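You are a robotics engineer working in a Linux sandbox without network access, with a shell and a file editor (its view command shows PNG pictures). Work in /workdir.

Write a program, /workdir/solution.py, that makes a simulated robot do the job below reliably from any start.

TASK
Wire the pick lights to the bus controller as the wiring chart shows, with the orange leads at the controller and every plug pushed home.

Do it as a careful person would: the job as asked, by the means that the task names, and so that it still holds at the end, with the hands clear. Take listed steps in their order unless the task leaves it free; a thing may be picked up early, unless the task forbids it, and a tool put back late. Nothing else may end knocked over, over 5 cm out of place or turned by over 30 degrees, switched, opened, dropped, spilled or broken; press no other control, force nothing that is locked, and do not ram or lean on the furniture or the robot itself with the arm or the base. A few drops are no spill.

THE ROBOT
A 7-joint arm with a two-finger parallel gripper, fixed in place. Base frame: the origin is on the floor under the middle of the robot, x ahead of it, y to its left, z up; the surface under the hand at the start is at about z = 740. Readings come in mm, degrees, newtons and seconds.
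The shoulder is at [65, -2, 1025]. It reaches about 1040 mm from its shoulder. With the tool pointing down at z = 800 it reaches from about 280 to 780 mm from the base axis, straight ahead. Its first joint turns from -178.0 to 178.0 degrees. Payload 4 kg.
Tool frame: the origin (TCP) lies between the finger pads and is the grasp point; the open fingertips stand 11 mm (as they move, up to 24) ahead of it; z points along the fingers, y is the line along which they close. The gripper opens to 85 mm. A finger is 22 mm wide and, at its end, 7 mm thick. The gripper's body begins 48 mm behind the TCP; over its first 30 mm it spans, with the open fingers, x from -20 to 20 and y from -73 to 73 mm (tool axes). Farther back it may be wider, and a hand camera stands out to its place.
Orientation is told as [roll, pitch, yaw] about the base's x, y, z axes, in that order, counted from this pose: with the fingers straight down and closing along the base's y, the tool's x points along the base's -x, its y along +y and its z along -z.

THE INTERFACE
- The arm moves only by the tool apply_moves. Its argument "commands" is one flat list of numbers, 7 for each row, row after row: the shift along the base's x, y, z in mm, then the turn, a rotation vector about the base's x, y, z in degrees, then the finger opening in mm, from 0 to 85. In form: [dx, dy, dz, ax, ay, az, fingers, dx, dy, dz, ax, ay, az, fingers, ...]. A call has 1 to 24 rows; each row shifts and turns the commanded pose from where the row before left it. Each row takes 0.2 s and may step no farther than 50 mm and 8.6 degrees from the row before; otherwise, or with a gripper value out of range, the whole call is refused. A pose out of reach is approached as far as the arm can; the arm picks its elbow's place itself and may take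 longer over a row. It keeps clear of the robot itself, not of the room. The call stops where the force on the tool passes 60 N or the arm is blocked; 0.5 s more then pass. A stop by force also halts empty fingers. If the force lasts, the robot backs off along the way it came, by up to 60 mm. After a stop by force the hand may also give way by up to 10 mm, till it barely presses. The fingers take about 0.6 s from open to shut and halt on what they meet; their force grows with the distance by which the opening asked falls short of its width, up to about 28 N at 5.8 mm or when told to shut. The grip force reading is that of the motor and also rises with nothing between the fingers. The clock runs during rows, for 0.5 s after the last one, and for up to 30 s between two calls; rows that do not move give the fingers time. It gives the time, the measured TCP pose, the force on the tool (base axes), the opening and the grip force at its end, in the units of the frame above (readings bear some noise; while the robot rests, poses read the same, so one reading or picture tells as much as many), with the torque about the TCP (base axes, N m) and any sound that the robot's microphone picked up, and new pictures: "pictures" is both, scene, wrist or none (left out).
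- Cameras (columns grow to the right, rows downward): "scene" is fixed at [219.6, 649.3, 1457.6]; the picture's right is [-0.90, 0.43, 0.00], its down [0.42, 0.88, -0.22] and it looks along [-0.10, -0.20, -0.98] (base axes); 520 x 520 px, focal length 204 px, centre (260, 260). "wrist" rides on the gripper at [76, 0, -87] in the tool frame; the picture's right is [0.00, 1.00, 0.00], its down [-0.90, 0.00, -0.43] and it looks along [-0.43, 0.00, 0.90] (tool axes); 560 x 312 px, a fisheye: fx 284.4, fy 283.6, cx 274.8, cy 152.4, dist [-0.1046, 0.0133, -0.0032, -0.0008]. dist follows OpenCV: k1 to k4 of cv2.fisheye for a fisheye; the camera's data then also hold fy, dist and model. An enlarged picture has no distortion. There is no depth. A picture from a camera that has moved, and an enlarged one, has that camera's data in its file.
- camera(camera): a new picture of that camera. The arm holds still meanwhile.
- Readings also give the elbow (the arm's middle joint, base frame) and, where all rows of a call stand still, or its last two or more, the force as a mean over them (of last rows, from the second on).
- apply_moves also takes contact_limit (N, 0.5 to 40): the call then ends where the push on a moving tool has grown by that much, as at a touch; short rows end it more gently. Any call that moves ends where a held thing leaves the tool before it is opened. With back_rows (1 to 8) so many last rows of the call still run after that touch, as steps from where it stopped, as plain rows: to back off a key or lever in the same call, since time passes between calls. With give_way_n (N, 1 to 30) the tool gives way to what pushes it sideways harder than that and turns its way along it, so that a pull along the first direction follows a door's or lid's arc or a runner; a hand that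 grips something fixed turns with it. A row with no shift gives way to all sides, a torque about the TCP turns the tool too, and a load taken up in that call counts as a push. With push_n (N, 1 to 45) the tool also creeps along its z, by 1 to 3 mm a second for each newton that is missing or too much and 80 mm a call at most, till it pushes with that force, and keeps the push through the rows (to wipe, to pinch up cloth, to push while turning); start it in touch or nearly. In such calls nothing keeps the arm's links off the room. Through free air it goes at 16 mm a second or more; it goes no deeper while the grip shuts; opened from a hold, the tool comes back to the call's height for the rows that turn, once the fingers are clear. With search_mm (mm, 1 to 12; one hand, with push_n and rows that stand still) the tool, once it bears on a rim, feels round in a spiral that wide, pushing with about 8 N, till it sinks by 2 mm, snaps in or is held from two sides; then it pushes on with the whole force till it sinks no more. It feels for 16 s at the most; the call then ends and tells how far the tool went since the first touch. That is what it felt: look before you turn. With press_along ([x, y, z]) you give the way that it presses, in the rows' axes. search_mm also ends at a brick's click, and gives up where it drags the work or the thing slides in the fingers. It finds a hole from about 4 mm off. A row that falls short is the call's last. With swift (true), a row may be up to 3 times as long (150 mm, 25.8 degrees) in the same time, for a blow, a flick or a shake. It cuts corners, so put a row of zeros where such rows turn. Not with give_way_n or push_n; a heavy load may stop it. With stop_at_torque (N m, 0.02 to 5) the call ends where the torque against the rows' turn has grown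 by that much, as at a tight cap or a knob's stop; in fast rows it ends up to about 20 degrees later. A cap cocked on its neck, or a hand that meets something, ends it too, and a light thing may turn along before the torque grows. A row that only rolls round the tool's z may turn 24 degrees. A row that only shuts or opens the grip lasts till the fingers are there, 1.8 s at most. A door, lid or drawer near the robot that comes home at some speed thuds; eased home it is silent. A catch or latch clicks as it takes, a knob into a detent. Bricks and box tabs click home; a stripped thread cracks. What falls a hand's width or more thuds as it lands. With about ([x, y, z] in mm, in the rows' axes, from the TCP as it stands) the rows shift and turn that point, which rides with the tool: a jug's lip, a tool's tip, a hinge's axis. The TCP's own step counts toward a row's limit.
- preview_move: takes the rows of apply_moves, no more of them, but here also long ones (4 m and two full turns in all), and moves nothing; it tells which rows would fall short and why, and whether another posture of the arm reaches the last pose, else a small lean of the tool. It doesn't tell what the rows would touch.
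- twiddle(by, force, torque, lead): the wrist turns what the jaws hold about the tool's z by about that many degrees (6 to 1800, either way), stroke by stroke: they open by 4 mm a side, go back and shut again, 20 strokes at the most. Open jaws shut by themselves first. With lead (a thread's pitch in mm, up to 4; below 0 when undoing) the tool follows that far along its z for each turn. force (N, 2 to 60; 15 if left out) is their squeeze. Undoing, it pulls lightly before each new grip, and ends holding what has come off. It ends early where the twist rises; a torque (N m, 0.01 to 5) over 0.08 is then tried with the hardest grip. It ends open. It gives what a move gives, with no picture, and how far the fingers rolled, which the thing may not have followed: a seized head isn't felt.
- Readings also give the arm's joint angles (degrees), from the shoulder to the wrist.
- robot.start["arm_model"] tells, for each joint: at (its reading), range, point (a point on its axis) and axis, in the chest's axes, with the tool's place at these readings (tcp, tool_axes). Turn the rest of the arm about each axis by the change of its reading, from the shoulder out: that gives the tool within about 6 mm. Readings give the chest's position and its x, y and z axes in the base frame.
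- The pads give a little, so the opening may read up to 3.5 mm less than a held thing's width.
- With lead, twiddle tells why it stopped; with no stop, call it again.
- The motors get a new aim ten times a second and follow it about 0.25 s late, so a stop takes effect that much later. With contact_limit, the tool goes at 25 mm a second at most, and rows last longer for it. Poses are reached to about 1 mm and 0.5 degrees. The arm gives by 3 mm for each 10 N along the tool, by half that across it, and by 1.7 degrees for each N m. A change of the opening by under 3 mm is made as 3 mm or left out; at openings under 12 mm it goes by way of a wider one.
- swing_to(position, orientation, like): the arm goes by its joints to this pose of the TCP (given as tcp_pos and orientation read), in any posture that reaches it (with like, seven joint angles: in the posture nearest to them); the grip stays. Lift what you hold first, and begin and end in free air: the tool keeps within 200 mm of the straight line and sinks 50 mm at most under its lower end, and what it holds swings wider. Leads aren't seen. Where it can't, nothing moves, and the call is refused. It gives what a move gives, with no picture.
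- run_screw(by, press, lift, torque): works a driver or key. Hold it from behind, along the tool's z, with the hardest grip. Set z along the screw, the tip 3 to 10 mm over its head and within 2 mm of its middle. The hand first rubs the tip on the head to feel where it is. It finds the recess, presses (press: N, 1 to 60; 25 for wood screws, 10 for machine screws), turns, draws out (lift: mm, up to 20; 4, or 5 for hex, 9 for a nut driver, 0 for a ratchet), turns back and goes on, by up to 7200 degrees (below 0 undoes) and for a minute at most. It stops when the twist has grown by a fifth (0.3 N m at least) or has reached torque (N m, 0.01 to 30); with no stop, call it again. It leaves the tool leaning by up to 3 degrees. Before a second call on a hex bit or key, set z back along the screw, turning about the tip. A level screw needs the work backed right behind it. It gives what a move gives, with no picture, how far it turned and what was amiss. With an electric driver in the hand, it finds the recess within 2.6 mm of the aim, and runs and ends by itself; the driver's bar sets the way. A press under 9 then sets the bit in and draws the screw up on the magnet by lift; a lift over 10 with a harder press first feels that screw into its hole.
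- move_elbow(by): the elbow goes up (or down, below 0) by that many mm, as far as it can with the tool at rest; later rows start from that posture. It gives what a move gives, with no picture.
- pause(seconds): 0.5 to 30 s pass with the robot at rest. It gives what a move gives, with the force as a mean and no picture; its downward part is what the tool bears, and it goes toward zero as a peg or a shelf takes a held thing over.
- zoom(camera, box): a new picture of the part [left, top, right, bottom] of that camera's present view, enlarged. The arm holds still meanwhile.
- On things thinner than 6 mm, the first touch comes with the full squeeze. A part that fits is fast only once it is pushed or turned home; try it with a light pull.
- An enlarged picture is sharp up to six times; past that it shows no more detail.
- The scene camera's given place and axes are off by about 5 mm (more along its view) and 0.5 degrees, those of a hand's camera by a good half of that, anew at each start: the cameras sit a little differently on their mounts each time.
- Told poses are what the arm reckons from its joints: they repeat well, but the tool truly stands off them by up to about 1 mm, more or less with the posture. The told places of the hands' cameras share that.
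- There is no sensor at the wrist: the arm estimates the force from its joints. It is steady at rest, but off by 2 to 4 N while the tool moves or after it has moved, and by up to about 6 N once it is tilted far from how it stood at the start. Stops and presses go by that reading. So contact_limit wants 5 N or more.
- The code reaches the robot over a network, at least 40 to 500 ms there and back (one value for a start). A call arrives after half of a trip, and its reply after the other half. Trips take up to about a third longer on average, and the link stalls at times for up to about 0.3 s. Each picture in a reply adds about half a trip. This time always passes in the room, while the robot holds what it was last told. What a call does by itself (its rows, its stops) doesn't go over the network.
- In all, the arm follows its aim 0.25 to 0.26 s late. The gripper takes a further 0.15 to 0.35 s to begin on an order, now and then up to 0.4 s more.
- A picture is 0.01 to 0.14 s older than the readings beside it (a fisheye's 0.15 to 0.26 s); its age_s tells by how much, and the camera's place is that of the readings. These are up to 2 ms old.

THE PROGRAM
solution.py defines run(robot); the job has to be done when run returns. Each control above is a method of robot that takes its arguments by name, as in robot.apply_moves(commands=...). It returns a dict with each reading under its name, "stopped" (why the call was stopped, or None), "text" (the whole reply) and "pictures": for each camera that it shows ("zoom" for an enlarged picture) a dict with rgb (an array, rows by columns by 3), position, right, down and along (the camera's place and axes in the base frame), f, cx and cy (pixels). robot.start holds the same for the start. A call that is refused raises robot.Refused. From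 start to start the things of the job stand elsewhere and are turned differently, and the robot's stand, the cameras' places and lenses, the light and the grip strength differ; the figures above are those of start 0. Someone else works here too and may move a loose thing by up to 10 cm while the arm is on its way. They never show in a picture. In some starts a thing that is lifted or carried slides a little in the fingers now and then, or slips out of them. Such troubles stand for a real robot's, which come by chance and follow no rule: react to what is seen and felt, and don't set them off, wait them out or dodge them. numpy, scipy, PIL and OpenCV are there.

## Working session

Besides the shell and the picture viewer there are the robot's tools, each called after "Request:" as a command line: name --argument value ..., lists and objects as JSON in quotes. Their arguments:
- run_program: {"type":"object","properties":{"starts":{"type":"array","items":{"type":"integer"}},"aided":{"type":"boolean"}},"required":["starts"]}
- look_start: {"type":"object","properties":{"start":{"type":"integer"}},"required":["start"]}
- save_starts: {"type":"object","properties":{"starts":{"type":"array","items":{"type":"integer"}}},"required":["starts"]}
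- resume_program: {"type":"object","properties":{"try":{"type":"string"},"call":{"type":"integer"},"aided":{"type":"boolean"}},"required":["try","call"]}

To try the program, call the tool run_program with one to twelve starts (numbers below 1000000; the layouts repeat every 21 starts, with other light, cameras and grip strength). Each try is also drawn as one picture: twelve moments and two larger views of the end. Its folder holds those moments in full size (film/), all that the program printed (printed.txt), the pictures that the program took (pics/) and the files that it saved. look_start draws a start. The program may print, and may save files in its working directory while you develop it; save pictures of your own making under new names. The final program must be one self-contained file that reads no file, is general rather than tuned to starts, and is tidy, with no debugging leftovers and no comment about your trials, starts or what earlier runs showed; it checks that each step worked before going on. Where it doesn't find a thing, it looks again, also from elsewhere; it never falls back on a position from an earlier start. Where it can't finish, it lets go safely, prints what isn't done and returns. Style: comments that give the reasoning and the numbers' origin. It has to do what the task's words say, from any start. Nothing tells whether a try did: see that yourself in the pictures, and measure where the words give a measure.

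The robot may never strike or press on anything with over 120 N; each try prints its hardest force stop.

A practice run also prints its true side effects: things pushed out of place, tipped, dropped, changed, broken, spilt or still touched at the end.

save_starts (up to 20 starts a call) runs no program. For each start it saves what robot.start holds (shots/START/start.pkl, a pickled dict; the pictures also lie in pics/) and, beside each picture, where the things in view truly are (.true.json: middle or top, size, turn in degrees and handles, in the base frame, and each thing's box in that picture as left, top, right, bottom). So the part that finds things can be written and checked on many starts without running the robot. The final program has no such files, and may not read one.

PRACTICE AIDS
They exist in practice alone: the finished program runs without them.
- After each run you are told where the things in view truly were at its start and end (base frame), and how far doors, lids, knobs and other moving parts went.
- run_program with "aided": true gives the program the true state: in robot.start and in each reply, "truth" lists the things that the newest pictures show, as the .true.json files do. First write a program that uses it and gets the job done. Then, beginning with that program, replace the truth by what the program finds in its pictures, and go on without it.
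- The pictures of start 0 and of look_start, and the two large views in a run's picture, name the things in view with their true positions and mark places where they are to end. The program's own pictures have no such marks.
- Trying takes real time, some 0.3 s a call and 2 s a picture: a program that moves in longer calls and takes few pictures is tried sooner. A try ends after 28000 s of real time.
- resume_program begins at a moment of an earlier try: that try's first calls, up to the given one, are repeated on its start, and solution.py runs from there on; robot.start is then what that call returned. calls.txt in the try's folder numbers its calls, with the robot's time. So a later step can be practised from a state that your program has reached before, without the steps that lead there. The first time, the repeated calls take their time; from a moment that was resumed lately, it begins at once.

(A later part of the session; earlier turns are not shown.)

```bash
cd /workdir && cat src/60_plug.py src/70_survey.py
```

```text
# ---------------------------------------------------------------- a plug and its pose

# A plug in its own axes (x to the tip, y across, z up; origin in the middle of the body), in mm.
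BODY = np.array([16.0, 9.4, 7.9])    # half sizes
ROUNDING = 1.6                       # of the body's edges
TIP = np.array([27.5, 5.8, 4.2])     # its end, half width and half height
BOOT = ((-16.0, 5.7), (-28.0, 3.5))  # the black cone behind the body: place and radius
SIGNS = np.array(list(itertools.product((-1, 1), repeat=3)), float)
CIRCLE = np.array([[0, np.cos(a), np.sin(a)] for a in np.arange(16) * np.pi / 8])
BALL = np.array([unit(np.array(d, float)) for d in itertools.product((-1, 0, 1), repeat=3) if any(d)])
SHAPES = {
    "body": (SIGNS[:, None] * (BODY - ROUNDING) + ROUNDING * BALL).reshape(-1, 3),
    "boot": np.concatenate([[x, 0, 0] + r * CIRCLE for x, r in BOOT]),
    "tip": np.array([[TIP[0] if s[0] > 0 else BODY[0], *(s[1:] * TIP[1:])] for s in SIGNS]),
}


class Plug:
    def __init__(self, colour, centre, axes):
        self.colour, self.centre, self.axes = colour, np.array(centre, float), axes

    @classmethod
    def lying(cls, colour, centre, yaw):
        return cls(colour, centre, turned(yaw * UP))

    @property
    def yaw(self):
        return bearing(self.axes[:, 0])

    def points(self, local):
        return self.centre + np.asarray(local, float) @ self.axes.T

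    def moved(self, change):
        """Shifted (mm) and turned (degrees) in its own axes."""
        return Plug(self.colour, self.points(change[:3]), self.axes @ turned(change[3:]))

    def outline(self, view, part):
        """The corners of a part's outline in a picture: in the plug's axes, and as pixels."""
        uv = view.pixels(self.points(SHAPES[part])).astype(np.float32)
        order = cv2.convexHull(uv, returnPoints=False).ravel()
        return SHAPES[part][order], uv[order]


def inside(polygon, pixels, margin):
    """Which pixels lie in a convex outline, or within margin of it."""
    edge = np.roll(polygon, -1, 0) - polygon
    normal = np.c_[edge[:, 1], -edge[:, 0]] / np.maximum(np.hypot(*edge.T), 1e-6)[:, None]
    return (np.einsum("pek,ek->pe", pixels[:, None] - polygon, normal) < margin).all(1)


def edge_matches(view, plug, reach):
    """Looks for the body's and the boot's outlines within reach mm of where this pose puts
    them. Gives outline points in the plug's axes, their outward normals in the picture (scaled
    to mm), the pixels found, and how many points were looked for."""
    scale = view.focal[0] / ((plug.centre - view.origin) @ view.axes[:, 2])
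    outlines = {part: plug.outline(view, part) for part in SHAPES}
    eye = (view.origin - plug.centre) @ plug.axes[:, 0]
    hidden_by = {"body": ["boot"] * int(eye < -BODY[0]) + ["tip"] * int(eye > BODY[0]),
                 "boot": ["body"] * int(eye >= -BODY[0])}
    found, sought = [], 0
    for part, colour in (("body", plug.colour), ("boot", "black")):
        local, uv = outlines[part]
        local, uv = np.r_[local, local[:1]], np.r_[uv, uv[:1]]
        run = np.r_[0, np.cumsum(np.hypot(*np.diff(uv, axis=0).T))]
        at = np.arange(0.5 * scale, run[-1], scale)
        k = np.searchsorted(run, at) - 1
        points = local[k] + (local[k + 1] - local[k]) * ((at - run[k]) / np.diff(run)[k])[:, None]
        along = (uv[k + 1] - uv[k]) / np.diff(run)[k, None]
        normal, pixels = np.c_[along[:, 1], -along[:, 0]], view.pixels(plug.points(points))
        keep = view.shows(plug.points(points), 2)
        for other in hidden_by[part]:
            keep &= ~inside(outlines[other][1], pixels, 0.7 * scale)
        if not keep.any():
            continue
        points, normal, pixels = points[keep], normal[keep], pixels[keep]
        step = max(0.08, 0.3 / scale)
        window = int(max(0.7, 1.5 / scale) / step)
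        offsets = np.arange(-int(reach / step) - window, int(reach / step) + window + 1) * step
        probe = (pixels[:, None] + scale * offsets[:, None] * normal[:, None]).astype(np.float32)
        profile = cv2.remap(view.tint(colour), probe[..., 0], probe[..., 1], cv2.INTER_LINEAR,
                            borderMode=cv2.BORDER_REPLICATE)
        kernel = np.r_[np.ones(window), 0, -np.ones(window)] / window
        drop = ndimage.correlate1d(profile, kernel, axis=1)[:, window:-window]
        offsets = offsets[window:-window]
        best = (drop * (1 - 0.3 * (offsets / reach) ** 2)).argmax(1)
        clear = drop[np.arange(len(best)), best] > 0.3
        seen = pixels + scale * offsets[best, None] * normal
        found.append(np.c_[points, normal / scale, seen][clear])
        sought += len(points)
    table = np.concatenate(found) if found else np.zeros((0, 7))
    return table[:, :3], table[:, 3:5], table[:, 5:], sought


def fit_plug(views, guess, doubt, reaches=(5.0, 3.0, 1.5, 0.8)):
    """The pose whose outlines fit the pictures best, and the share of them that was found.
    doubt says how far off the guess may be, in each of its own three shifts and turns."""
    def misses(change):
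        plug = guess.moved(change)
        return np.concatenate([((view.pixels(plug.points(p)) - seen) * normal).sum(1)
                               for view, (p, normal, seen, _) in zip(views, matches)])

    change, doubt = np.zeros(6), np.asarray(doubt, float)
    for reach in reaches:
        matches = [edge_matches(view, guess.moved(change), reach) for view in views]
        for _ in range(4):
            miss = misses(change)
            slope = np.array([misses(change + d) - miss for d in 0.01 * np.eye(6)]).T / 0.01
            # Neighbouring points err together, so each counts for little: as if 0.8 mm off.
            weight = 1 / (1 + (miss / (0.3 * reach)) ** 2) / 0.8 ** 2
            normal_matrix = slope.T @ (slope * weight[:, None]) + np.diag(doubt ** -2)
            change -= np.linalg.solve(normal_matrix, slope.T @ (weight * miss) + change / doubt ** 2)
    sought = sum(match[3] for match in matches)
    return guess.moved(change), float((np.abs(misses(change)) < 0.5 * reaches[-1]).sum() / max(sought, 1))



def locate(views, guess):
    """A plug's pose from two pictures, and the share of its outlines that was found. The guess
    has it on the bench along the last picture's line of sight, but it may lie on other leads."""
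    sight = views[-1].origin - guess.centre
    best = None
    for raised in (0, 7, 14, 22, 30):
        start = Plug(guess.colour, guess.centre + sight * raised / sight[2], guess.axes)
        fitted = fit_plug(views, start, (5, 5, 3, 6, 8, 10))
        if best is None or fitted[1] > best[1]:
            best = fitted
        if best[1] > 0.75:
            break
    return best


# ---------------------------------------------------------------- the leads on the bench

CABLE_LENGTH = 355.0     # from boot to boot
CABLE_RADIUS = 2.25
COILED_GAP = 66.0        # an untouched lead lies in a U, its plugs side by side so far apart


def seated_plug(rail, socket, colour):
    return Plug.lying(colour, rail.socket(socket) - BODY[0] * rail.ahead, rail.yaw)


class TopView:
    """A picture from above, drawn onto the level of the lying plugs at 1 pixel to the mm.
    The modules and the plugs that are in them are blanked out."""

    SIZE = 720

    def __init__(self, view, rail, seated):
        self.view, self.rail = view, rail
        self.axes = np.array([-rail.left, -rail.ahead])
        self.middle = view.on_plane(np.array(view.rgb.shape[1::-1]) / 2, rail.point(0, 0, BODY[2]))
        self.corner = self.middle - self.SIZE / 2 * self.axes.sum(0)
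        grid = plane_grid(self.corner, *self.axes, np.arange(self.SIZE), np.arange(self.SIZE))
        uv = view.pixels(grid).astype(np.float32)
        self.seen = cv2.remap(np.ones(view.rgb.shape[:2], np.float32), uv, None, cv2.INTER_NEAREST)
        self.tints = {colour: cv2.remap(view.tint(colour), uv, None, cv2.INTER_LINEAR)
                      for colour in (*LEAD_COLOURS, "black")}
        for tint in self.tints.values():
            self.paint(tint, rail.box([0, 150], [-297, 297], [0, 100]), 0)
            for socket, colour in seated.items():
                self.paint(tint, seated_plug(rail, socket, colour).points(SIGNS * (BODY + 1.5)), 0)

    def cells(self, points):
        """Where points in space appear in this drawing, as (column, row)."""
        eye = self.view.origin
        rays = np.asarray(points) - eye
        return (eye + rays * (self.corner[2] - eye[2]) / rays[..., 2:] - self.corner) @ self.axes.T

    def point(self, cell):
        return self.corner + np.asarray(cell) @ self.axes

    def paint(self, image, corners, value):
        cv2.fillConvexPoly(image, cv2.convexHull(np.int32(np.rint(self.cells(corners)))), value)


def lookup(image, cells):
    """The image's values at (column, row) places; 0 outside it."""
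    col, row = np.moveaxis(np.rint(cells).astype(int), -1, 0)
    within = (col >= 0) & (col < image.shape[1]) & (row >= 0) & (row < image.shape[0])
    return image[row * within, col * within] * within


def find_plugs(top, colour):
    """The loose plugs of a colour, as (plug, sureness). A plug is a thick patch of the colour,
    with a black boot at one end and a bare tip at the other; cables may hide parts of it."""
    tint = np.minimum(2.5 * top.tints[colour], 1)           # glare leaves flat tops pale
    ink = np.minimum(2.5 * sum(top.tints[c] for c in LEAD_COLOURS), 1)
    boot = np.maximum(np.minimum(1.5 * top.tints["black"], 1), 0.3 * ink)
    depth = cv2.distanceTransform(np.uint8(ink > 0.5), cv2.DIST_L2, 3)
    near = cv2.blur(tint, (15, 15))
    seeds = 2.0 * np.argwhere(((depth >= 5) & (near > 0.35))[::2, ::2])[:, ::-1]
    if not len(seeds):
        return []
    yaws = np.arange(0, 360, 10.0)
    frames = np.array([[top.axes @ heading(yaw), top.axes @ heading(yaw + 90)] for yaw in yaws])

    def cover(image, xs, ys):
        local = np.array(list(itertools.product(xs, ys)), float)
        return lookup(image, seeds[:, None, None] + local @ frames).mean(-1)

    body = cover(0.25 * tint + 0.75 * ink, range(-14, 15, 4), (-7, -3, 3, 7))
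    score = (3 * body - 2) * (0.5 + 0.4 * cover(boot, (-20, -22, -24, -26), (-2, 0, 2))
                              + 0.1 * cover(tint, (-32, -36, -40), (0,))
                              - 0.2 * cover(tint, (22, 26), (-4, 0, 4))
                              - 0.1 * cover(tint, (-22, -26), (-9, 9)))
    score[cover(tint, range(-12, 13, 6), (-6, 0, 6)) < 0.55] = 0
    found = []
    while score.max() > 0.3:
        seed, turn = np.unravel_index(score.argmax(), score.shape)
        guess = Plug.lying(colour, top.point(seeds[seed]), yaws[turn])
        plug, share = fit_plug([top.view], guess, (5, 5, 0.5, 3, 3, 12), (4.0, 2.5, 1.5))
        found.append((plug, score.max() * share))
        local = (top.point(seeds) - guess.centre) @ guess.axes
        score[(np.abs(local[:, 0]) < 24) & (np.abs(local[:, 1]) < 15)] = 0
    return distinct(found)


def distinct(found):
    """The sightings by falling sureness, without those that lie where a surer one does."""
    kept = []
    for plug, sureness in sorted(found, key=lambda item: -item[1]):
        offsets = [np.abs((plug.centre - other.centre) @ other.axes) for other, _ in kept]
        if sureness > 0.2 and not any(d[0] < 26 and d[1] < 14 for d in offsets):
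            kept.append((plug, sureness))
    return kept


def follow_cable(top, plug, limit):
    """Follows the colour from a plug's boot by a beam search that prefers gentle bends, and so
    goes straight on at crossings. After each step it yields the length so far and the likely
    paths (in cells) with their last directions and their costs, the best first."""
    step, turns = 6.0, np.radians(np.arange(-30, 31, 5))
    ink = np.minimum(cv2.GaussianBlur(top.tints[plug.colour], (0, 0), 1.2) / 0.8, 1)
    ink[top.seen == 0] = 0.6
    start, way = cable_exit(top, plug)
    paths, way, cost = start[None, None], np.array([way]), np.zeros(1)
    for length in np.arange(step, limit, step):
        way, cost = (way[:, None] + turns).ravel(), (cost[:, None] + 3 * turns ** 2).ravel()
        stride = step * np.c_[np.cos(way), np.sin(way)]
        at = np.repeat(paths[:, -1], len(turns), 0) + stride
        cost += 2 - lookup(ink, at) - lookup(ink, at - stride / 2)
        order = np.argsort(cost)[:3000]
        keys = np.rint(np.c_[at[order] / 2.5, way[order] % (2 * np.pi) / 0.2]) @ [1e6, 1e3, 1]
        keep = order[np.sort(np.unique(keys, return_index=True)[1])[:400]]
        paths = np.concatenate([paths[keep // len(turns)], at[keep, None]], 1)
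        way, cost = way[keep], cost[keep]
        yield length, paths, way, cost


def cable_exit(top, plug):
    """The cell where the cable leaves the boot, and its direction there."""
    start, further = top.cells(plug.points([[BOOT[1][0], 0, 0], [BOOT[1][0] - 10, 0, 0]]))
    return start, np.arctan2(*(further - start)[::-1])


def trace_costs(top, ends):
    """For each two of these plugs, how badly a cable of the known length fits between them."""
    starts, outward = map(np.array, zip(*(cable_exit(top, plug) for plug in ends)))
    shown = lookup(top.seen, starts) > 0
    costs = np.full((len(ends), len(ends)), np.inf)
    for first in np.flatnonzero(shown) if shown.sum() > 1 else ():
        for length, paths, way, cost in follow_cable(top, ends[first], CABLE_LENGTH + 50):
            if length > CABLE_LENGTH - 90:
                gap = np.linalg.norm(paths[:, -1:] - starts, axis=-1)
                total = cost[:, None] + (gap / 5) ** 2 + 4 * (1 + np.cos(way[:, None] - outward))
                costs[first] = np.minimum(costs[first],
                                          total.min(0) + ((length - CABLE_LENGTH) / 20) ** 2)
    costs[:, ~shown] = np.inf
    return np.minimum(costs, costs.T)


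def pairings(items):
    """All ways to split the items into twos; of an odd number, one stays out."""
    if len(items) < 2:
        yield []
        return
    if len(items) % 2:
        yield from pairings(items[1:])
    for k in range(1, len(items)):
        for rest in pairings(items[1:k] + items[k + 1:]):
            yield [(items[0], items[k])] + rest


def rank_pairings(tops, ends, earlier):
    """The ways in which these plugs may share cables, as (cost, pairs of indices), the likeliest
    first. Beside the traced cable it counts if two plugs still lie in their U, or where an
    earlier pair lay."""
    costs = np.minimum(np.min([trace_costs(top, ends) for top in tops], 0), 30.0)
    for (i, a), (j, b) in itertools.combinations(enumerate(ends), 2):
        along, across, _ = (b.centre - a.centre) @ a.axes
        odd = np.array([along / 10, (abs(across) - COILED_GAP) / 6, wrap(a.yaw - b.yaw) / 12])
        moved = min((np.linalg.norm([a.centre - p.centre, b.centre - q.centre])
                     for pair in earlier for p, q in (pair, pair[::-1])), default=np.inf)
        costs[i, j] -= 10 * np.exp(-odd @ odd / 2) + 10 * np.exp(-moved / 25)
    return sorted((sum(costs[pair] for pair in way), way)
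                  for way in pairings(list(range(len(ends)))))


def strays(view, plug, rear, front, side):
    """How many square mm of other leads show round a plug, in a patch of its own level."""
    grid = plane_grid(plug.centre, heading(plug.yaw), heading(plug.yaw + 90),
                      np.arange(rear, front + 1.0), np.arange(-side, side + 1.0))
    ink = np.max([view.sample(view.tint(colour), grid) for colour in LEAD_COLOURS], 0) > 0.7
    margin = 2 * view.focal[0] / np.linalg.norm(plug.centre - view.origin)
    return int((~inside(plug.outline(view, "body")[1], view.pixels(grid[ink]), margin)).sum())


def is_covered(view, plug):
    """Whether a cable runs where it would end up between the fingers. It would wrap round a
    finger there, and could pull its own plug out when the hand leaves."""
    return strays(view, plug, -23, 19, 17) > 10
```

```bash
cd /workdir && cat src/75_order.py src/80_hand.py; cat dev/spy.py dev/build.sh dev/replay.py
```

```text
# ---------------------------------------------------------------- the order of work

@functools.lru_cache(None)
def seated_curve(first, second):
    """Where a lead will hang between two sockets, plugs included, as (ahead, left) points: a
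    rod that turns through 180 degrees, with as much of that in its middle as gives the span."""
    right, left = sorted((socket_left(first), socket_left(second)))
    u = (np.arange(60) + 0.5) / 60
    way = np.pi * u - np.arange(-0.6, 1.2, 0.02)[:, None] * np.sin(2 * np.pi * u)
    curves = np.cumsum(np.stack([-np.cos(way), np.sin(way)], -1), 1) * CABLE_LENGTH / 60
    curve = curves[np.abs(curves[:, -1, 1] - (left - right)).argmin()] + [-44, right]
    stub = np.c_[np.arange(0, -44, -6), np.zeros(8)]
    return np.r_[stub + [0, right], curve, stub[::-1] + [0, left]]


def cover_cost(link, places):
    """How much a seated lead will be in the way of plugs that still lie at these places."""
    curve = np.float32(seated_curve(*link))
    depths = np.array([cv2.pointPolygonTest(curve, (float(a), float(b)), True) for a, b in places])
    stubs = np.linalg.norm(curve[[3, -4], None] - places, axis=-1).min(0)
    return np.sum(np.exp(-(depths / 30) ** 4) + 0.15 * (depths > 0) + 2 * np.exp(-(stubs / 50) ** 4))


def plan_order(rail, leads, links, awkward):
    """The plug and the socket to begin with. leads are pairs of loose plugs, links the open
    connections; awkward says how hard each plug is to take just now.

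    A seated lead hangs over the bench, so the whole order is chosen such that few plugs are
    covered before their turn, and no lead is dragged far. The left plug goes to the left
    socket, which keeps the cable free of loops."""
    leads = [sorted(lead, key=lambda plug: -rail.place(plug.centre)[1]) for lead in leads]
    places = np.array([[rail.place(plug.centre)[:2] for plug in lead] for lead in leads])
    sockets = [tuple(sorted(link[:2])) for link in links]
    cover = [[cover_cost(pair, lead) for lead in places] for pair in sockets]

    def opening_move(i, k):
        """The cost of the better end to begin with, and that end. Its cable must not come to
        lie across the other plug."""
        costs = []
        for end, outward in ((0, 1), (1, -1)):
            ahead, left = places[i, 1 - end]
            aside = outward * (socket_left(sockets[k][end]) - left)
            drag = np.hypot(aside, ahead + 44)
            costs.append(np.clip((45 - aside) / 25, 0, 2) + (drag / 330) ** 4
                         + 0.1 * np.clip(1 + ahead / 120, 0, 1))
        return costs

    @functools.lru_cache(None)
    def rest(open_leads, open_links):
        return min((cost + min(ends) for cost, ends, _, _ in choices(open_leads, open_links)),
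                   default=0.0)

    def choices(open_leads, open_links):
        for i, k in itertools.product(open_leads, open_links):
            if leads[i][0].colour == links[k][2]:
                others = open_leads - {i}
                yield (sum(cover[k][j] for j in others) + rest(others, open_links - {k}),
                       opening_move(i, k), i, k)

    options = [(cost + ends[end] + 0.7 * awkward(leads[i][end]) + 0.3 * awkward(leads[i][1 - end]),
                i, k, end)
               for cost, ends, i, k in choices(frozenset(range(len(leads))),
                                               frozenset(range(len(links))))
               for end in (0, 1)]
    _, i, k, end = min(options)
    return leads[i][end], sockets[k][end]


# ---------------------------------------------------------------- room for the hand

FINGERTIP = 24.0         # how far the nearly shut fingers' ends stand ahead of the TCP
FINGER_HALF_WIDTH = 11.0
PICK_OPENING = 28.0      # 4.5 mm of play on either side of a plug
HOVER = 75.0             # the hand looks at a plug from so far back along the fingers
CARRY_HEIGHT = 70.0      # of a carried plug: over the seated ones, whose tops are at 44


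def block(xs, ys, zs, spacing):
    """Points that fill a box and its mirror image in y."""
    ticks = [np.linspace(a, b, int((b - a) / spacing) + 2) for a, b in (xs, ys, zs)]
    points = np.array(list(itertools.product(*ticks)))
    return np.r_[points, points * [1, -1, 1]]


# The hand in the tool's axes: finger ends, finger joints, links, body, wrist and camera.
HAND = np.concatenate([
    block((-11, 11), (PICK_OPENING / 2, PICK_OPENING / 2 + 7), (5, FINGERTIP), 7),
    block((-11, 11), (PICK_OPENING / 2, PICK_OPENING / 2 + 14), (-14, 5), 8),
    block((-20, 20), (PICK_OPENING / 2, PICK_OPENING / 2 + 30), (-48, -14), 15),
    block((-20, 20), (0, 70), (-78, -44), 25),
    block((-45, 45), (0, 45), (-200, -78), 45),
    block((55, 97), (0, 25), (-110, -80), 25)])


def grasp_pose(point, yaw, lean, floor):
    """The tool pose whose fingers stand on either side of a point, with their lowest corner at
    the height floor."""
    tool = facing(yaw, lean)
    ends = np.r_[point[:2], floor + FINGER_HALF_WIDTH * abs(tool[2, 0])]
    return ends - FINGERTIP * tool[:, 2], tool


def has_room(rail, pose, plugs):
    """Whether the hand can come to a pose along its fingers without touching the modules (100
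    high), their buttons (112), the duct and the chart behind them, or one of these plugs."""
    position, tool = pose
    points = np.concatenate([position + (HAND - [0, 0, back]) @ tool.T for back in (0, 35, HOVER)])
    ahead, left, height = rail.place(points).T
    over_rail = np.abs(left) < 303 + 90 * (ahead > 35)
    if np.any(over_rail & (ahead > -3) & (height < 104 + 18 * (ahead > 10))) or ahead.max() > 130:
        return False
    low = points[height < 60]
    return not any(np.all(np.abs((low - plug.centre) @ plug.axes) < [28, *(BODY[1:] + 1.5)], 1).any()
                   for plug in plugs if np.linalg.norm(plug.centre - position) < 150)


def choose_lean(chain, rail, plug, others, socket=None):
    """The least lean at which the hand can take a plug, and reach the socket with it, or None.
    It needs 12 degrees to clear the modules; past 36 its camera comes too near the bench."""
    if abs(wrap(plug.yaw - rail.yaw)) > 105:
        return None
    for spare, lean in itertools.product((35, 12), range(12, 37, 4)):
        poses = [grasp_pose(plug.centre, plug.yaw, lean, plug.centre[2] - 6)]
        if socket is not None:
            seat = seated_plug(rail, socket, plug.colour).centre
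            poses.append(grasp_pose(seat, rail.yaw, lean, seat[2] - 6))
        if min(chain.slack(*pose) for pose in poses) > spare and has_room(rail, poses[0], others):
            return lean
    return None


def plan_shift(chain, top, plug, others, by_body):
    """How to bring a plug to where it can be taken: the tool poses at which to grip its lead
    and to let go. Held by the cable, the plug trails behind like a cart; held by the body it
    can also be turned."""
    rail = top.rail
    *_, (_, paths, _, _) = follow_cable(top, plug, 190)
    cable = top.point(paths[0])
    clutter = np.uint8(np.maximum(*(top.tints[c] for c in LEAD_COLOURS)) > 0.6)
    top.paint(clutter, plug.points(SIGNS * (BODY + 2.5)), 0)
    cv2.polylines(clutter, [np.int32(np.rint(paths[0]))], False, 0, 10)
    for other in others:
        top.paint(clutter, other.points(SIGNS * [28, *BODY[1:]]), 1)
    clearance = cv2.distanceTransform(1 - clutter, cv2.DIST_L2, 3)

    def room(points):
        return lookup(clearance, top.cells(points)).min()

    moves = []                  # grip, its yaw, where it goes, its turn, the plug afterwards, cost
    if by_body:
        turn = np.clip(wrap(rail.yaw - plug.yaw), -100, 100)
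        for way, far in itertools.product(range(0, 360, 30), (25, 50, 85, 120)):
            goal = plug.centre + far * heading(way)
            moves.append((plug.centre, plug.yaw, goal, turn, goal, 0.0))
    for k in range(2, len(cable) - 1, 2):
        grip, yaw = cable[k], bearing(cable[k - 1] - cable[k + 1])
        rod = plug.centre - grip
        cramped = 2 * max(26 - room(cable[k - 1:k + 2]), 0) + 100 * (lookup(top.tints[plug.colour], paths[0][k]) < 0.4)
        for aside, far in itertools.product(range(-60, 61, 20), (40, 60, 85, 115)):
            goal = grip - far * heading(bearing(rod) + aside)
            trailing = unit(plug.centre - goal) * np.linalg.norm(rod)
            moves.append((grip, yaw, goal, wrap(bearing(trailing) - bearing(rod)), goal + trailing,
                          cramped + 0.3 * k + 0.04 * abs(aside)))
    ranked = []
    for grip, yaw, goal, turn, centre, cost in moves:
        after = Plug.lying(plug.colour, centre, plug.yaw + turn)
        ahead, left, _ = rail.place([grip, goal, centre]).T
        if ahead[2] > -BENCH_DEPTH + 55 and ahead[0] > -BENCH_DEPTH and abs(left[2]) < 480 \
                and np.linalg.norm(goal[:2]) > 300:
            cost += (0.06 * np.linalg.norm(goal - grip) + 0.1 * abs(wrap(after.yaw - rail.yaw))
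                     - min(room(after.points([[-20, 0, 0], [0, 0, 0], [15, 0, 0]])), 42)
                     - 0.5 * min(room(np.linspace(grip, goal, 12)), 16))
            ranked.append((cost, grip, yaw, goal, turn, after))
    ranked.sort(key=lambda move: move[0])
    for strict in (True, False):
        for _, grip, yaw, goal, turn, after in ranked[:120]:
            if strict and choose_lean(chain, rail, after, others) is None:
                continue
            if abs(wrap(yaw + turn / 2 - rail.yaw)) > 90:
                yaw += 180
            floor = rail.bench + (2.0 if grip is plug.centre else 0.5)
            for lean in (0, 12, 24, 32, -12):
                start = grasp_pose(grip, yaw, lean, floor)
                end = grasp_pose(goal, yaw + turn, lean, floor + 4)
                if min(chain.slack(*start), chain.slack(*end)) > 12 \
                        and has_room(rail, start, others) and has_room(rail, end, others):
                    return start, end
    return None


_real_run = run


def run(robot):
    import pickle, time, os, traceback
    out = open('dev.txt', 'w')
    def log(*a): print(*a, file=out, flush=True)
    R = []
    def P(p): 
        r = R[0]; return '(%d,%d,%.0f|%d)' % (*r.place(p.centre), wrap(p.yaw - r.yaw))
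    class Spy:
        def __init__(s): s.start = robot.start; s.Refused = robot.Refused; s.n = 0
        def __getattr__(s, name):
            def call(**k):
                s.n += 1
                try: r = getattr(robot, name)(**k)
                except robot.Refused as e:
                    log('   #%d %s REFUSED %s' % (s.n, name, e)); raise
                if name in ('apply_moves', 'move_elbow', 'swing_to') and R:
                    heard = [l for l in r['text'].split('\n') if 'heard' in l]
                    log('   #%d t%.0f %s' % (s.n, r['time'], name[:5]), '%.1f %.1f %.1f' % tuple(R[0].place(r['tcp_pos'])), 'F %.0f %.0f %.0f' % tuple(np.array(r['force']) @ np.array([R[0].ahead, R[0].left, UP]).T), 'w', r['gripper_width'], r['finger_force'], 'J', ' '.join('%d' % j for j in r['joint angles']), 'STOP ' + r['stopped'] if r['stopped'] else '', *heard)
                elif name == 'zoom':
                    log('   #%d zoom' % s.n); pickle.dump(r['pictures']['zoom'], open('z%03d.pkl' % s.n, 'wb')) if False else None
                return r
            return call
    G = globals()
    def wrap_fn(owner, name, fmt):
        f = owner[name] if isinstance(owner, dict) else getattr(owner, name)
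        def g(*a, **k):
            t = time.process_time()
            try: r = f(*a, **k)
            except (Mishap, Trouble) as e:
                if not hasattr(e, 'said'): e.said = 1; log('MISHAP in', name, e); EV.append(str(e)[:28])
                raise
            s = fmt(r, *a, **k)
            if s is not None: log(name, s, '[%.1fs]' % (time.process_time() - t) if time.process_time() - t > 0.5 else '')
            return r
        if isinstance(owner, dict): owner[name] = g
        else: setattr(owner, name, g)
    EV = []
    def on_rail(r, arm, _):
        R.append(r); pickle.dump((r.origin, r.yaw, arm.gain, arm.fault), open('cal.pkl', 'wb')); return '%s %.1f %s' % (r.origin.round(1), r.yaw, arm.fault.round(1))
    wrap_fn(G, 'measure_rail', on_rail)
    wrap_fn(G, 'find_plugs', lambda r, top, c: '  ' + c + ' ' + ' '.join(P(p) + '%.2f' % s for p, s in r) if r else None)
    wrap_fn(G, 'rank_pairings', lambda r, tops, ends, e: '  ' + ' '.join('%s-%s' % (P(ends[i]), P(ends[j])) for i, j in r[0][1]) + ' margin %.1f' % (r[1][0] - r[0][0] if len(r) > 1 else 99))
    wrap_fn(G, 'locate', lambda r, v, g: '  %s %.2f roll %.0f pitch %.0f' % (P(r[0]), r[1], np.degrees(np.arcsin(r[0].axes[2, 1])), np.degrees(np.arcsin(r[0].axes[2, 0]))))
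    wrap_fn(G, 'plan_shift', lambda r, ch, top, p, o, b: (EV.append('shift') or '%s body=%s ' % (P(p), b) + (str([R[0].place(x[0]).round().tolist() for x in r]) if r else 'NONE')))
    wrap_fn(Job, 'survey', lambda r, j, *a: ('MISSING ' if r is None else '') + ' '.join(map(P, j.loose)))
    wrap_fn(Job, 'next_step', lambda r, j, *a: '==== %s -> %d' % (P(r[0]), r[1]))
    wrap_fn(Job, 'find_again', lambda r, j, p: '%s strays %d' % (P(r[1]), strays(r[0].view, r[1], -23, 19, 17)))
    wrap_fn(Job, 'measure_hold', lambda r, j: '%s pitch %.1f' % (j.held.centre.round(1), np.degrees(np.arcsin(-j.held.axes[2, 0]))))
    wrap_fn(Job, 'gaps', lambda r, j, s: {k: v if v is None else round(float(v), 1) for k, v in r.items()})
    wrap_fn(Job, 'press', lambda r, *a: (None if r else EV.append('nosnap')) or r)
    for n in ('pick', 'carry', 'insert', 'plug_in', 'push_from_behind', 'shift_lead', 'wire'):
        wrap_fn(Job, n, lambda r, *a, **k: None)
    if 'dev_hook' in G: G['dev_hook'](log)
    _real_run(Spy())
    import collections; print(dict(collections.Counter(EV)))
#!/bin/bash
# usage: build.sh [tail files...]; lib.py = all modules, solution.py = modules + tail
cd /workdir; cat src/[0-9]*.py > dev/lib.py; cat dev/lib.py "$@" > solution.py; python3 -m py_compile solution.py
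import sys; sys.path.insert(0,'/workdir/dev')
from mos import *
LINKS=[(1,4,'orange'),(3,0,'orange'),(5,8,'teal'),(7,2,'teal'),(9,10,'teal'),(11,6,'teal')]
COL={s:c for *e,c in LINKS for s in e}
def surveys(d):
    """(zoom calls, seated) for each survey; (call, seated) for each close look"""
    seated={}; z=[]; out=[]; close=[]; sock=None
    for l in open('/workdir/runs/%s/dev.txt'%d):
        m=re.match(r'   #(\d+) zoom',l)
        if m: z.append(int(m.group(1)))
        elif l.startswith('survey'): out.append((z,dict(seated))); z=[]
        elif l.startswith('next_step'): sock=int(re.search(r'-> (\d+)',l).group(1))
        elif l.startswith('press True'): seated[sock]=COL[sock]
        elif l.startswith(('find_again','MISHAP in find_again')): close.append((z[-1],dict(seated))); z=[]
        elif l.startswith(('measure_rail','locate','measure_hold','gaps','MISHAP')): z=[]
    return out,close
def P(rail,p): return '(%d,%d|%d)'%(*rail.place(p.centre)[:2],wrap(p.yaw-rail.yaw))
if __name__=='__main__':
  for d in sys.argv[1:]:
    rail,g,f=cal(d); V=views(d); S,C=surveys(d); last=None; rep=0
    for z,seated in S:
        rep=rep+1 if seated==last else 0; last=seated
        if rep>2: continue
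        found={c:[] for c in LEAD_COLOURS}
        for n in z:
            top=TopView(V[n],rail,seated)
            for c in found:
                found[c]=distinct(found[c]+[(p,s*unit(top.view.origin-p.centre)[2]**2) for p,s in find_plugs(top,c)])
        for c in found:
            want=sum(COL[s]==c and s not in seated for s in range(12)); F=found[c]
            bad=[P(rail,p)+'%.2f'%s for p,s in F[:want] if s<0.45]; extra=[P(rail,p)+'%.2f'%s for p,s in F[want:]]
            if len(F)<want or bad or extra: print(d[9:],z,c,'want',want,'got',len(F),'weak',*bad,'extra',*extra)
```

```bash
cd /workdir && cat src/40_rail.py src/50_chart.py; cat dev/mos.py; cat dev/lg dev/ev; ls runs | tail -20; nproc
```

```text
# ---------------------------------------------------------------- the row of modules

class Rail:
    """The modules' front face. The origin is midway along the row of sockets; ahead points
    into the face and left along the row. Sockets count from the left: 2 m is module m's IN
    and 2 m + 1 its OUT."""

    def __init__(self, origin, yaw):
        self.origin, self.yaw = np.array(origin, float), float(yaw)
        self.ahead, self.left = heading(yaw), heading(yaw + 90)
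        self.bench = self.origin[2] - SOCKET_HEIGHT

    def point(self, ahead, left, height):
        """A point so far beyond the face, along the row, and above the bench."""
        return self.origin + ahead * self.ahead + left * self.left + (height - SOCKET_HEIGHT) * UP

    def place(self, point):
        """The inverse of point."""
        d = np.asarray(point) - self.origin
        return np.stack([d @ self.ahead, d @ self.left, d @ UP + SOCKET_HEIGHT], -1)

    def socket(self, index):
        return self.point(0, socket_left(index), SOCKET_HEIGHT)

    def box(self, aheads, lefts, heights):
        return np.array([self.point(*p) for p in itertools.product(aheads, lefts, heights)])


def module_left(module):
    return (2.5 - module) * MODULE_PITCH


def socket_left(index):
    return module_left(index // 2) + (-SOCKET_OFFSET if index % 2 else SOCKET_OFFSET)


def socket_name(index):
    return f"{MODULES[index // 2]} {'OUT' if index % 2 else 'IN'}"


def rail_from_labels(view):
    """A rough place of the rail from the red, yellow, green and blue strips, and how many of
    the four agree with it. Other things have these colours too, but not in a row at this pitch."""
    level = (BENCH_Z + LABEL_HEIGHT) * UP
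    blobs = []
    for module in range(1, 5):
        count, labels = cv2.connectedComponents(np.uint8(view.tint(MODULES[module]) > 0.75))
        for label in range(1, count):
            uv = np.argwhere(labels == label)[:, ::-1]
            if len(uv) < 20 or view.rays(uv)[:, 2].max() > -0.15:
                continue
            spots = view.on_plane(uv, level)[:, :2]
            long_way = np.linalg.eigh(np.cov(spots.T))[1]
            low, high = (spots @ long_way).min(0), (spots @ long_way).max(0)
            middle = long_way @ (low + high) / 2
            if 12 < high[1] - low[1] < 130 and np.linalg.norm(middle) < 1200:
                blobs.append((module, middle, high[1] - low[1]))
    best, best_score = None, 0.0
    for (m1, p1, _), (m2, p2, _) in itertools.combinations(blobs, 2):
        if m1 == m2 or abs(np.linalg.norm(p1 - p2) - MODULE_PITCH * (m2 - m1)) > 50:
            continue
        left = unit(p1 - p2)
        middle = (p1 + p2 - left * (module_left(m1) + module_left(m2))) / 2
        chosen = {}
        for module, spot, length in blobs:
            miss = np.linalg.norm(spot - middle - left * module_left(module))
            worth = 1 + min(length, 94) / 94 - miss / 100       # a whole strip beats a button
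            if miss < 50 and worth > chosen.get(module, (0,))[0]:
                chosen[module] = (worth, spot)
        score = sum(worth for worth, _ in chosen.values())
        if score > best_score and len(chosen) > 1 and left[1] * middle[0] > left[0] * middle[1]:
            best, best_score = chosen, score
    if best is None:
        return None, 0
    left, middle = np.polyfit([module_left(m) for m in best], [s for _, s in best.values()], 1)
    return Rail([*middle, BENCH_Z + SOCKET_HEIGHT], bearing(left) - 90), len(best)


def find_rail(arm, first_view):
    """Finds the modules to within a few mm, looking round if they are not in view."""
    rail, _ = rail_from_labels(first_view)
    azimuth = bearing(arm.position)
    turns = [0, -35, 35, -70, 70, -105]
    for _ in range(10):
        aimed = rail
        if aimed is None and not turns:
            break
        if aimed is None:
            yaw = azimuth + turns.pop(0)
            arm.travel(450 * heading(yaw) + 1080 * UP, facing(yaw, 15))
        else:
            arm.travel(*arm.camera_pose(aimed.point(-230, 0, 330), facing(aimed.yaw, 25)))
        rail, agreeing = rail_from_labels(arm.look())
        if agreeing == 4 and aimed is not None and abs(wrap(rail.yaw - aimed.yaw)) < 8 \
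                and np.linalg.norm(rail.origin - aimed.origin) < 50:
            return rail
    raise Trouble("the modules were not found")


def find_rim(view, rail, socket, reach):
    """The pixel of a socket's middle, found by its thin pale rim within reach mm of where it
    is expected, or None. The face is first drawn straight on, at 8 pixels to the mm."""
    scale, half = 8, np.array([6.75, 5.25])         # the rim's line is 13.5 by 10.5 mm
    xs, ys = (np.arange(-int(h * scale), int(h * scale) + 1) / scale for h in half + reach + 1)
    middle = rail.socket(socket)
    if not view.shows(plane_grid(middle, rail.left, UP, xs[[0, -1]] / 2, ys[[0, -1]] / 2)).all():
        return None
    face = view.sample(view.rgb.min(2), plane_grid(middle, rail.left, UP, xs, ys))
    lines = cv2.morphologyEx(face, cv2.MORPH_TOPHAT, np.ones((15, 15), np.uint8))
    lines = cv2.GaussianBlur(np.minimum(lines, 0.4), (0, 0), 2.0)
    w, h = np.round(half * scale).astype(int)
    level, upright = cv2.blur(lines, (2 * w - 7, 1)), cv2.blur(lines, (1, 2 * h - 7))
    sides = np.array([level[:-2 * h, w:-w], level[2 * h:, w:-w],
                      upright[h:-h, :-2 * w], upright[h:-h, 2 * w:]])
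    score = np.sqrt(np.maximum(sides, 0)).sum(0) + 4 * np.sqrt(np.maximum(sides.min(0), 0))
    row, col = np.unravel_index(score.argmax(), score.shape)
    if sides[:, row, col].min() < 0.035:
        return None
    row, col = ndimage.center_of_mass(np.maximum(score - 0.95 * score.max(), 0))
    return view.pixels(middle + (xs[w] + col / scale) * rail.left + (ys[h] + row / scale) * UP)


def fit_rail(sightings, rail):
    """The rail's pose and the camera's offset on its mount that best explain the sightings
    (picture, socket, pixel), and each sighting's miss in mm."""
    def build(x):
        return Rail(rail.origin + x[:3], rail.yaw + x[3]), x[4:]

    def misses(x):
        trial, fault = build(x)
        out = []
        for picture, socket, pixel in sightings:
            view, point = View(picture, fault), trial.socket(socket)
            out.append(np.cross(view.rays(pixel), point - view.origin))
        return np.array(out)

    def residuals(x):
        # The arm's poses are good to about 0.5 mm, the mount to about 2 mm and 0.3 degrees.
        return np.r_[misses(x).ravel() / 0.5, x[4:7] / 2.0, x[7:] / 0.3,
                     (build(x)[0].bench - BENCH_Z) / BENCH_DOUBT]

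    x = least_squares(residuals, np.zeros(10), loss="soft_l1", f_scale=2.0).x
    return *build(x), np.linalg.norm(misses(x), axis=1)



def measure_rail(arm, rail):
    """The rail's exact pose, from close-ups of its sockets. They are taken from different sides
    and heights, so that the camera's offset on its mount comes out as well."""
    sightings = []
    for module, turn, lean, back, high in (
            (0, 0, 20, 170, 150), (0, 30, 20, 170, 150), (2, -30, 20, 170, 150),
            (2, 0, 0, 130, 200), (3, 0, 40, 200, 125), (3, 30, 20, 170, 150),
            (5, -30, 20, 170, 150), (5, 0, 20, 170, 150)):
        eye = rail.point(0, module_left(module), high) - back * heading(rail.yaw + turn)
        arm.travel(*arm.camera_pose(eye, facing(rail.yaw + turn, lean)))
        view = arm.zoom(rail.box([0], module_left(module) + np.array([-50, 50]), [10, 60]))
        for socket in (2 * module, 2 * module + 1):
            pixel = find_rim(view, rail, socket, 12)
            if pixel is not None:
                sightings.append((view.picture, socket, pixel))
    while len(sightings) >= 8:
        fitted, fault, misses = fit_rail(sightings, rail)
        if misses.max() < 1.5:
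            arm.fault = fault
            return fitted
        del sightings[misses.argmax()]
    raise Trouble("the sockets could not be located")

# ---------------------------------------------------------------- the chart

def read_diagram(view, rail):
    """The chart's connections as (OUT socket, IN socket, colour), or None.

    The diagram shows the modules in a row, and each lead as a line that goes down from one
    socket, across, and up to the other. Its coloured headings give its place and scale;
    lengths below are in units of the headings' pitch."""
    slope = 0.5 * rail.ahead + 0.866 * UP           # the board leans back by 30 degrees
    grid = plane_grid(rail.point(145, 0, 101), -rail.left, slope,
                      np.arange(-260, 260, 0.5), np.arange(330, -30, -0.5))
    flat = {c: view.sample(np.float32(view.tint(c) > 0.45), grid) for c in HUES}
    headings = []
    for colour in MODULES[1:5]:
        solid = cv2.morphologyEx((flat[colour] > 0.5).astype(np.uint8), cv2.MORPH_CLOSE,
                                 np.ones((9, 9), np.uint8))
        count, _, stats, _ = cv2.connectedComponentsWithStats(solid)
        if count < 2:
            return None
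        x, y, w, h, _ = stats[1 + stats[1:, 4].argmax()]
        headings.append([x + (w - 1) / 2, y + (h - 1) / 2])
    across, origin = np.polyfit(range(1, 5), headings, 1)
    if np.abs(origin + np.outer(range(1, 5), across) - headings).max() > 0.08 * abs(across[0]):
        return None
    down = np.array([-across[1], across[0]])
    step, top = 0.01, 0.8                           # the lines leave the modules at 0.76
    xs, ys = np.arange(-0.5, 5.5, step), np.arange(top, 3.2, step)
    uv = (origin + xs[None, :, None] * across + ys[:, None, None] * down).astype(np.float32)
    columns = [int(round((s // 2 + (0.226 if s % 2 else -0.226) + 0.5) / step)) for s in range(12)]
    scores = np.zeros((2, 6, 6))
    for k, colour in enumerate(LEAD_COLOURS):
        ink = cv2.remap(flat[colour], uv[..., 0], uv[..., 1], cv2.INTER_LINEAR)
        upright, level = cv2.dilate(ink, np.ones((1, 13))), cv2.dilate(ink, np.ones((5, 1)))
        for source, target in itertools.permutations(range(6), 2):
            a, b = sorted((columns[2 * source + 1], columns[2 * target]))
            for y in range(10, len(ys) - 30):
                drawn = min(upright[:y, a].mean(), upright[:y, b].mean(), level[y, a:b].mean())
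                # a line that only passes this level goes on below it
                beyond = max(upright[y + 8:y + 22, c].mean() for c in (a, b))
                scores[k, source, target] = max(scores[k, source, target], drawn - beyond)
    sources, targets = linear_sum_assignment(-scores.max(0))
    if scores.max(0)[sources, targets].min() < 0.5:
        return None
    links = [(2 * int(s) + 1, 2 * int(t), LEAD_COLOURS[scores[:, s, t].argmax()])
             for s, t in zip(sources, targets)]
    at_controller = all((colour == "orange") == (min(a, b) < 2) for a, b, colour in links)
    return links if at_controller else None


def read_chart(arm, rail):
    corners = np.r_[rail.box([145], [-215, 215], [100]), rail.box([285], [-215, 215], [345])]
    for back, left, height in ((200, 0, 365), (170, 40, 340), (240, -40, 380), (200, 0, 300)):
        arm.travel(*arm.camera_pose(rail.point(-back, left, height), facing(rail.yaw, 54)))
        links = read_diagram(arm.zoom(corners), rail)
        if links:
            return links
    raise Trouble("the chart could not be read")

import sys,glob,os,re; sys.path.insert(0,'/workdir/dev')
from lib import *
import pickle, base, draw
def cal(d):
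    o,y,g,f=pickle.load(open('/workdir/runs/'+d+'/cal.pkl','rb')); return Rail(o,y),g,f
def views(d):
    """call number -> View"""
    rail,g,f=cal(d); D='/workdir/runs/'+d
    calls=[int(l.split()[0]) for l in open(D+'/calls.txt') if l.split()[-1]=='zoom']
    class L(dict):
        def __getitem__(s,n): return View(base.load(dict.__getitem__(s,n)),f,g)
    return L(zip(calls,sorted(glob.glob(D+'/pics/*_zoom.png'))))
def flat(rail,v,lefts,aheads=(-40,340),k=1.0):
    grid=plane_grid(rail.point(0,0,8),-rail.left,-rail.ahead,np.arange(*lefts,k),np.arange(*aheads,k))
    return np.clip(v.sample(v.rgb,grid)*255,0,255).astype(np.uint8)
if __name__=='__main__':
    # mos.py scale ncols run:call,call ...
    k=float(sys.argv[1]); n=int(sys.argv[2]); ims=[]
    for a in sys.argv[3:]:
        d,cs=a.split(':'); V=views(d)
        for c in map(int,cs.split(',')):
            c=min(x for x in V if x>=c)
            im=cv2.resize(np.ascontiguousarray(V[c].picture['rgb'][::-1,::-1]),None,fx=k,fy=k,interpolation=cv2.INTER_AREA); cv2.putText(im,'%s #%d'%(d[9:],c),(3,im.shape[0]-5),0,0.5,(255,0,0),1); ims.append(im)
    draw.save('a.png',ims,n)
#!/bin/bash
# lg run [from] [count]: the log without move lines
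grep -v -e '^   #' -e ^measure_hold -e '^press True' runs/$1/dev.txt | cut -c1-${W:-200} | tail -n +${2:-1} | head -${3:-60}
#!/bin/bash
# ev run pattern [count]: matching log lines with the last zoom's call number
awk -v pat="$2" '/^   #[0-9]+ zoom/{z=$1} $0~pat{print z, substr($0,1,'${W:-150}')}' runs/$1/dev.txt | head -${3:-40}
005_start0
006_start0
007_start0
008_start0
009_start0
010_start0
010_start11
010_start17
010_start8
011_start0
011_start11
011_start17
012_start0
012_start17
013_start0
013_start13
013_start17
013_start18
013_start19
013_start8
2
```

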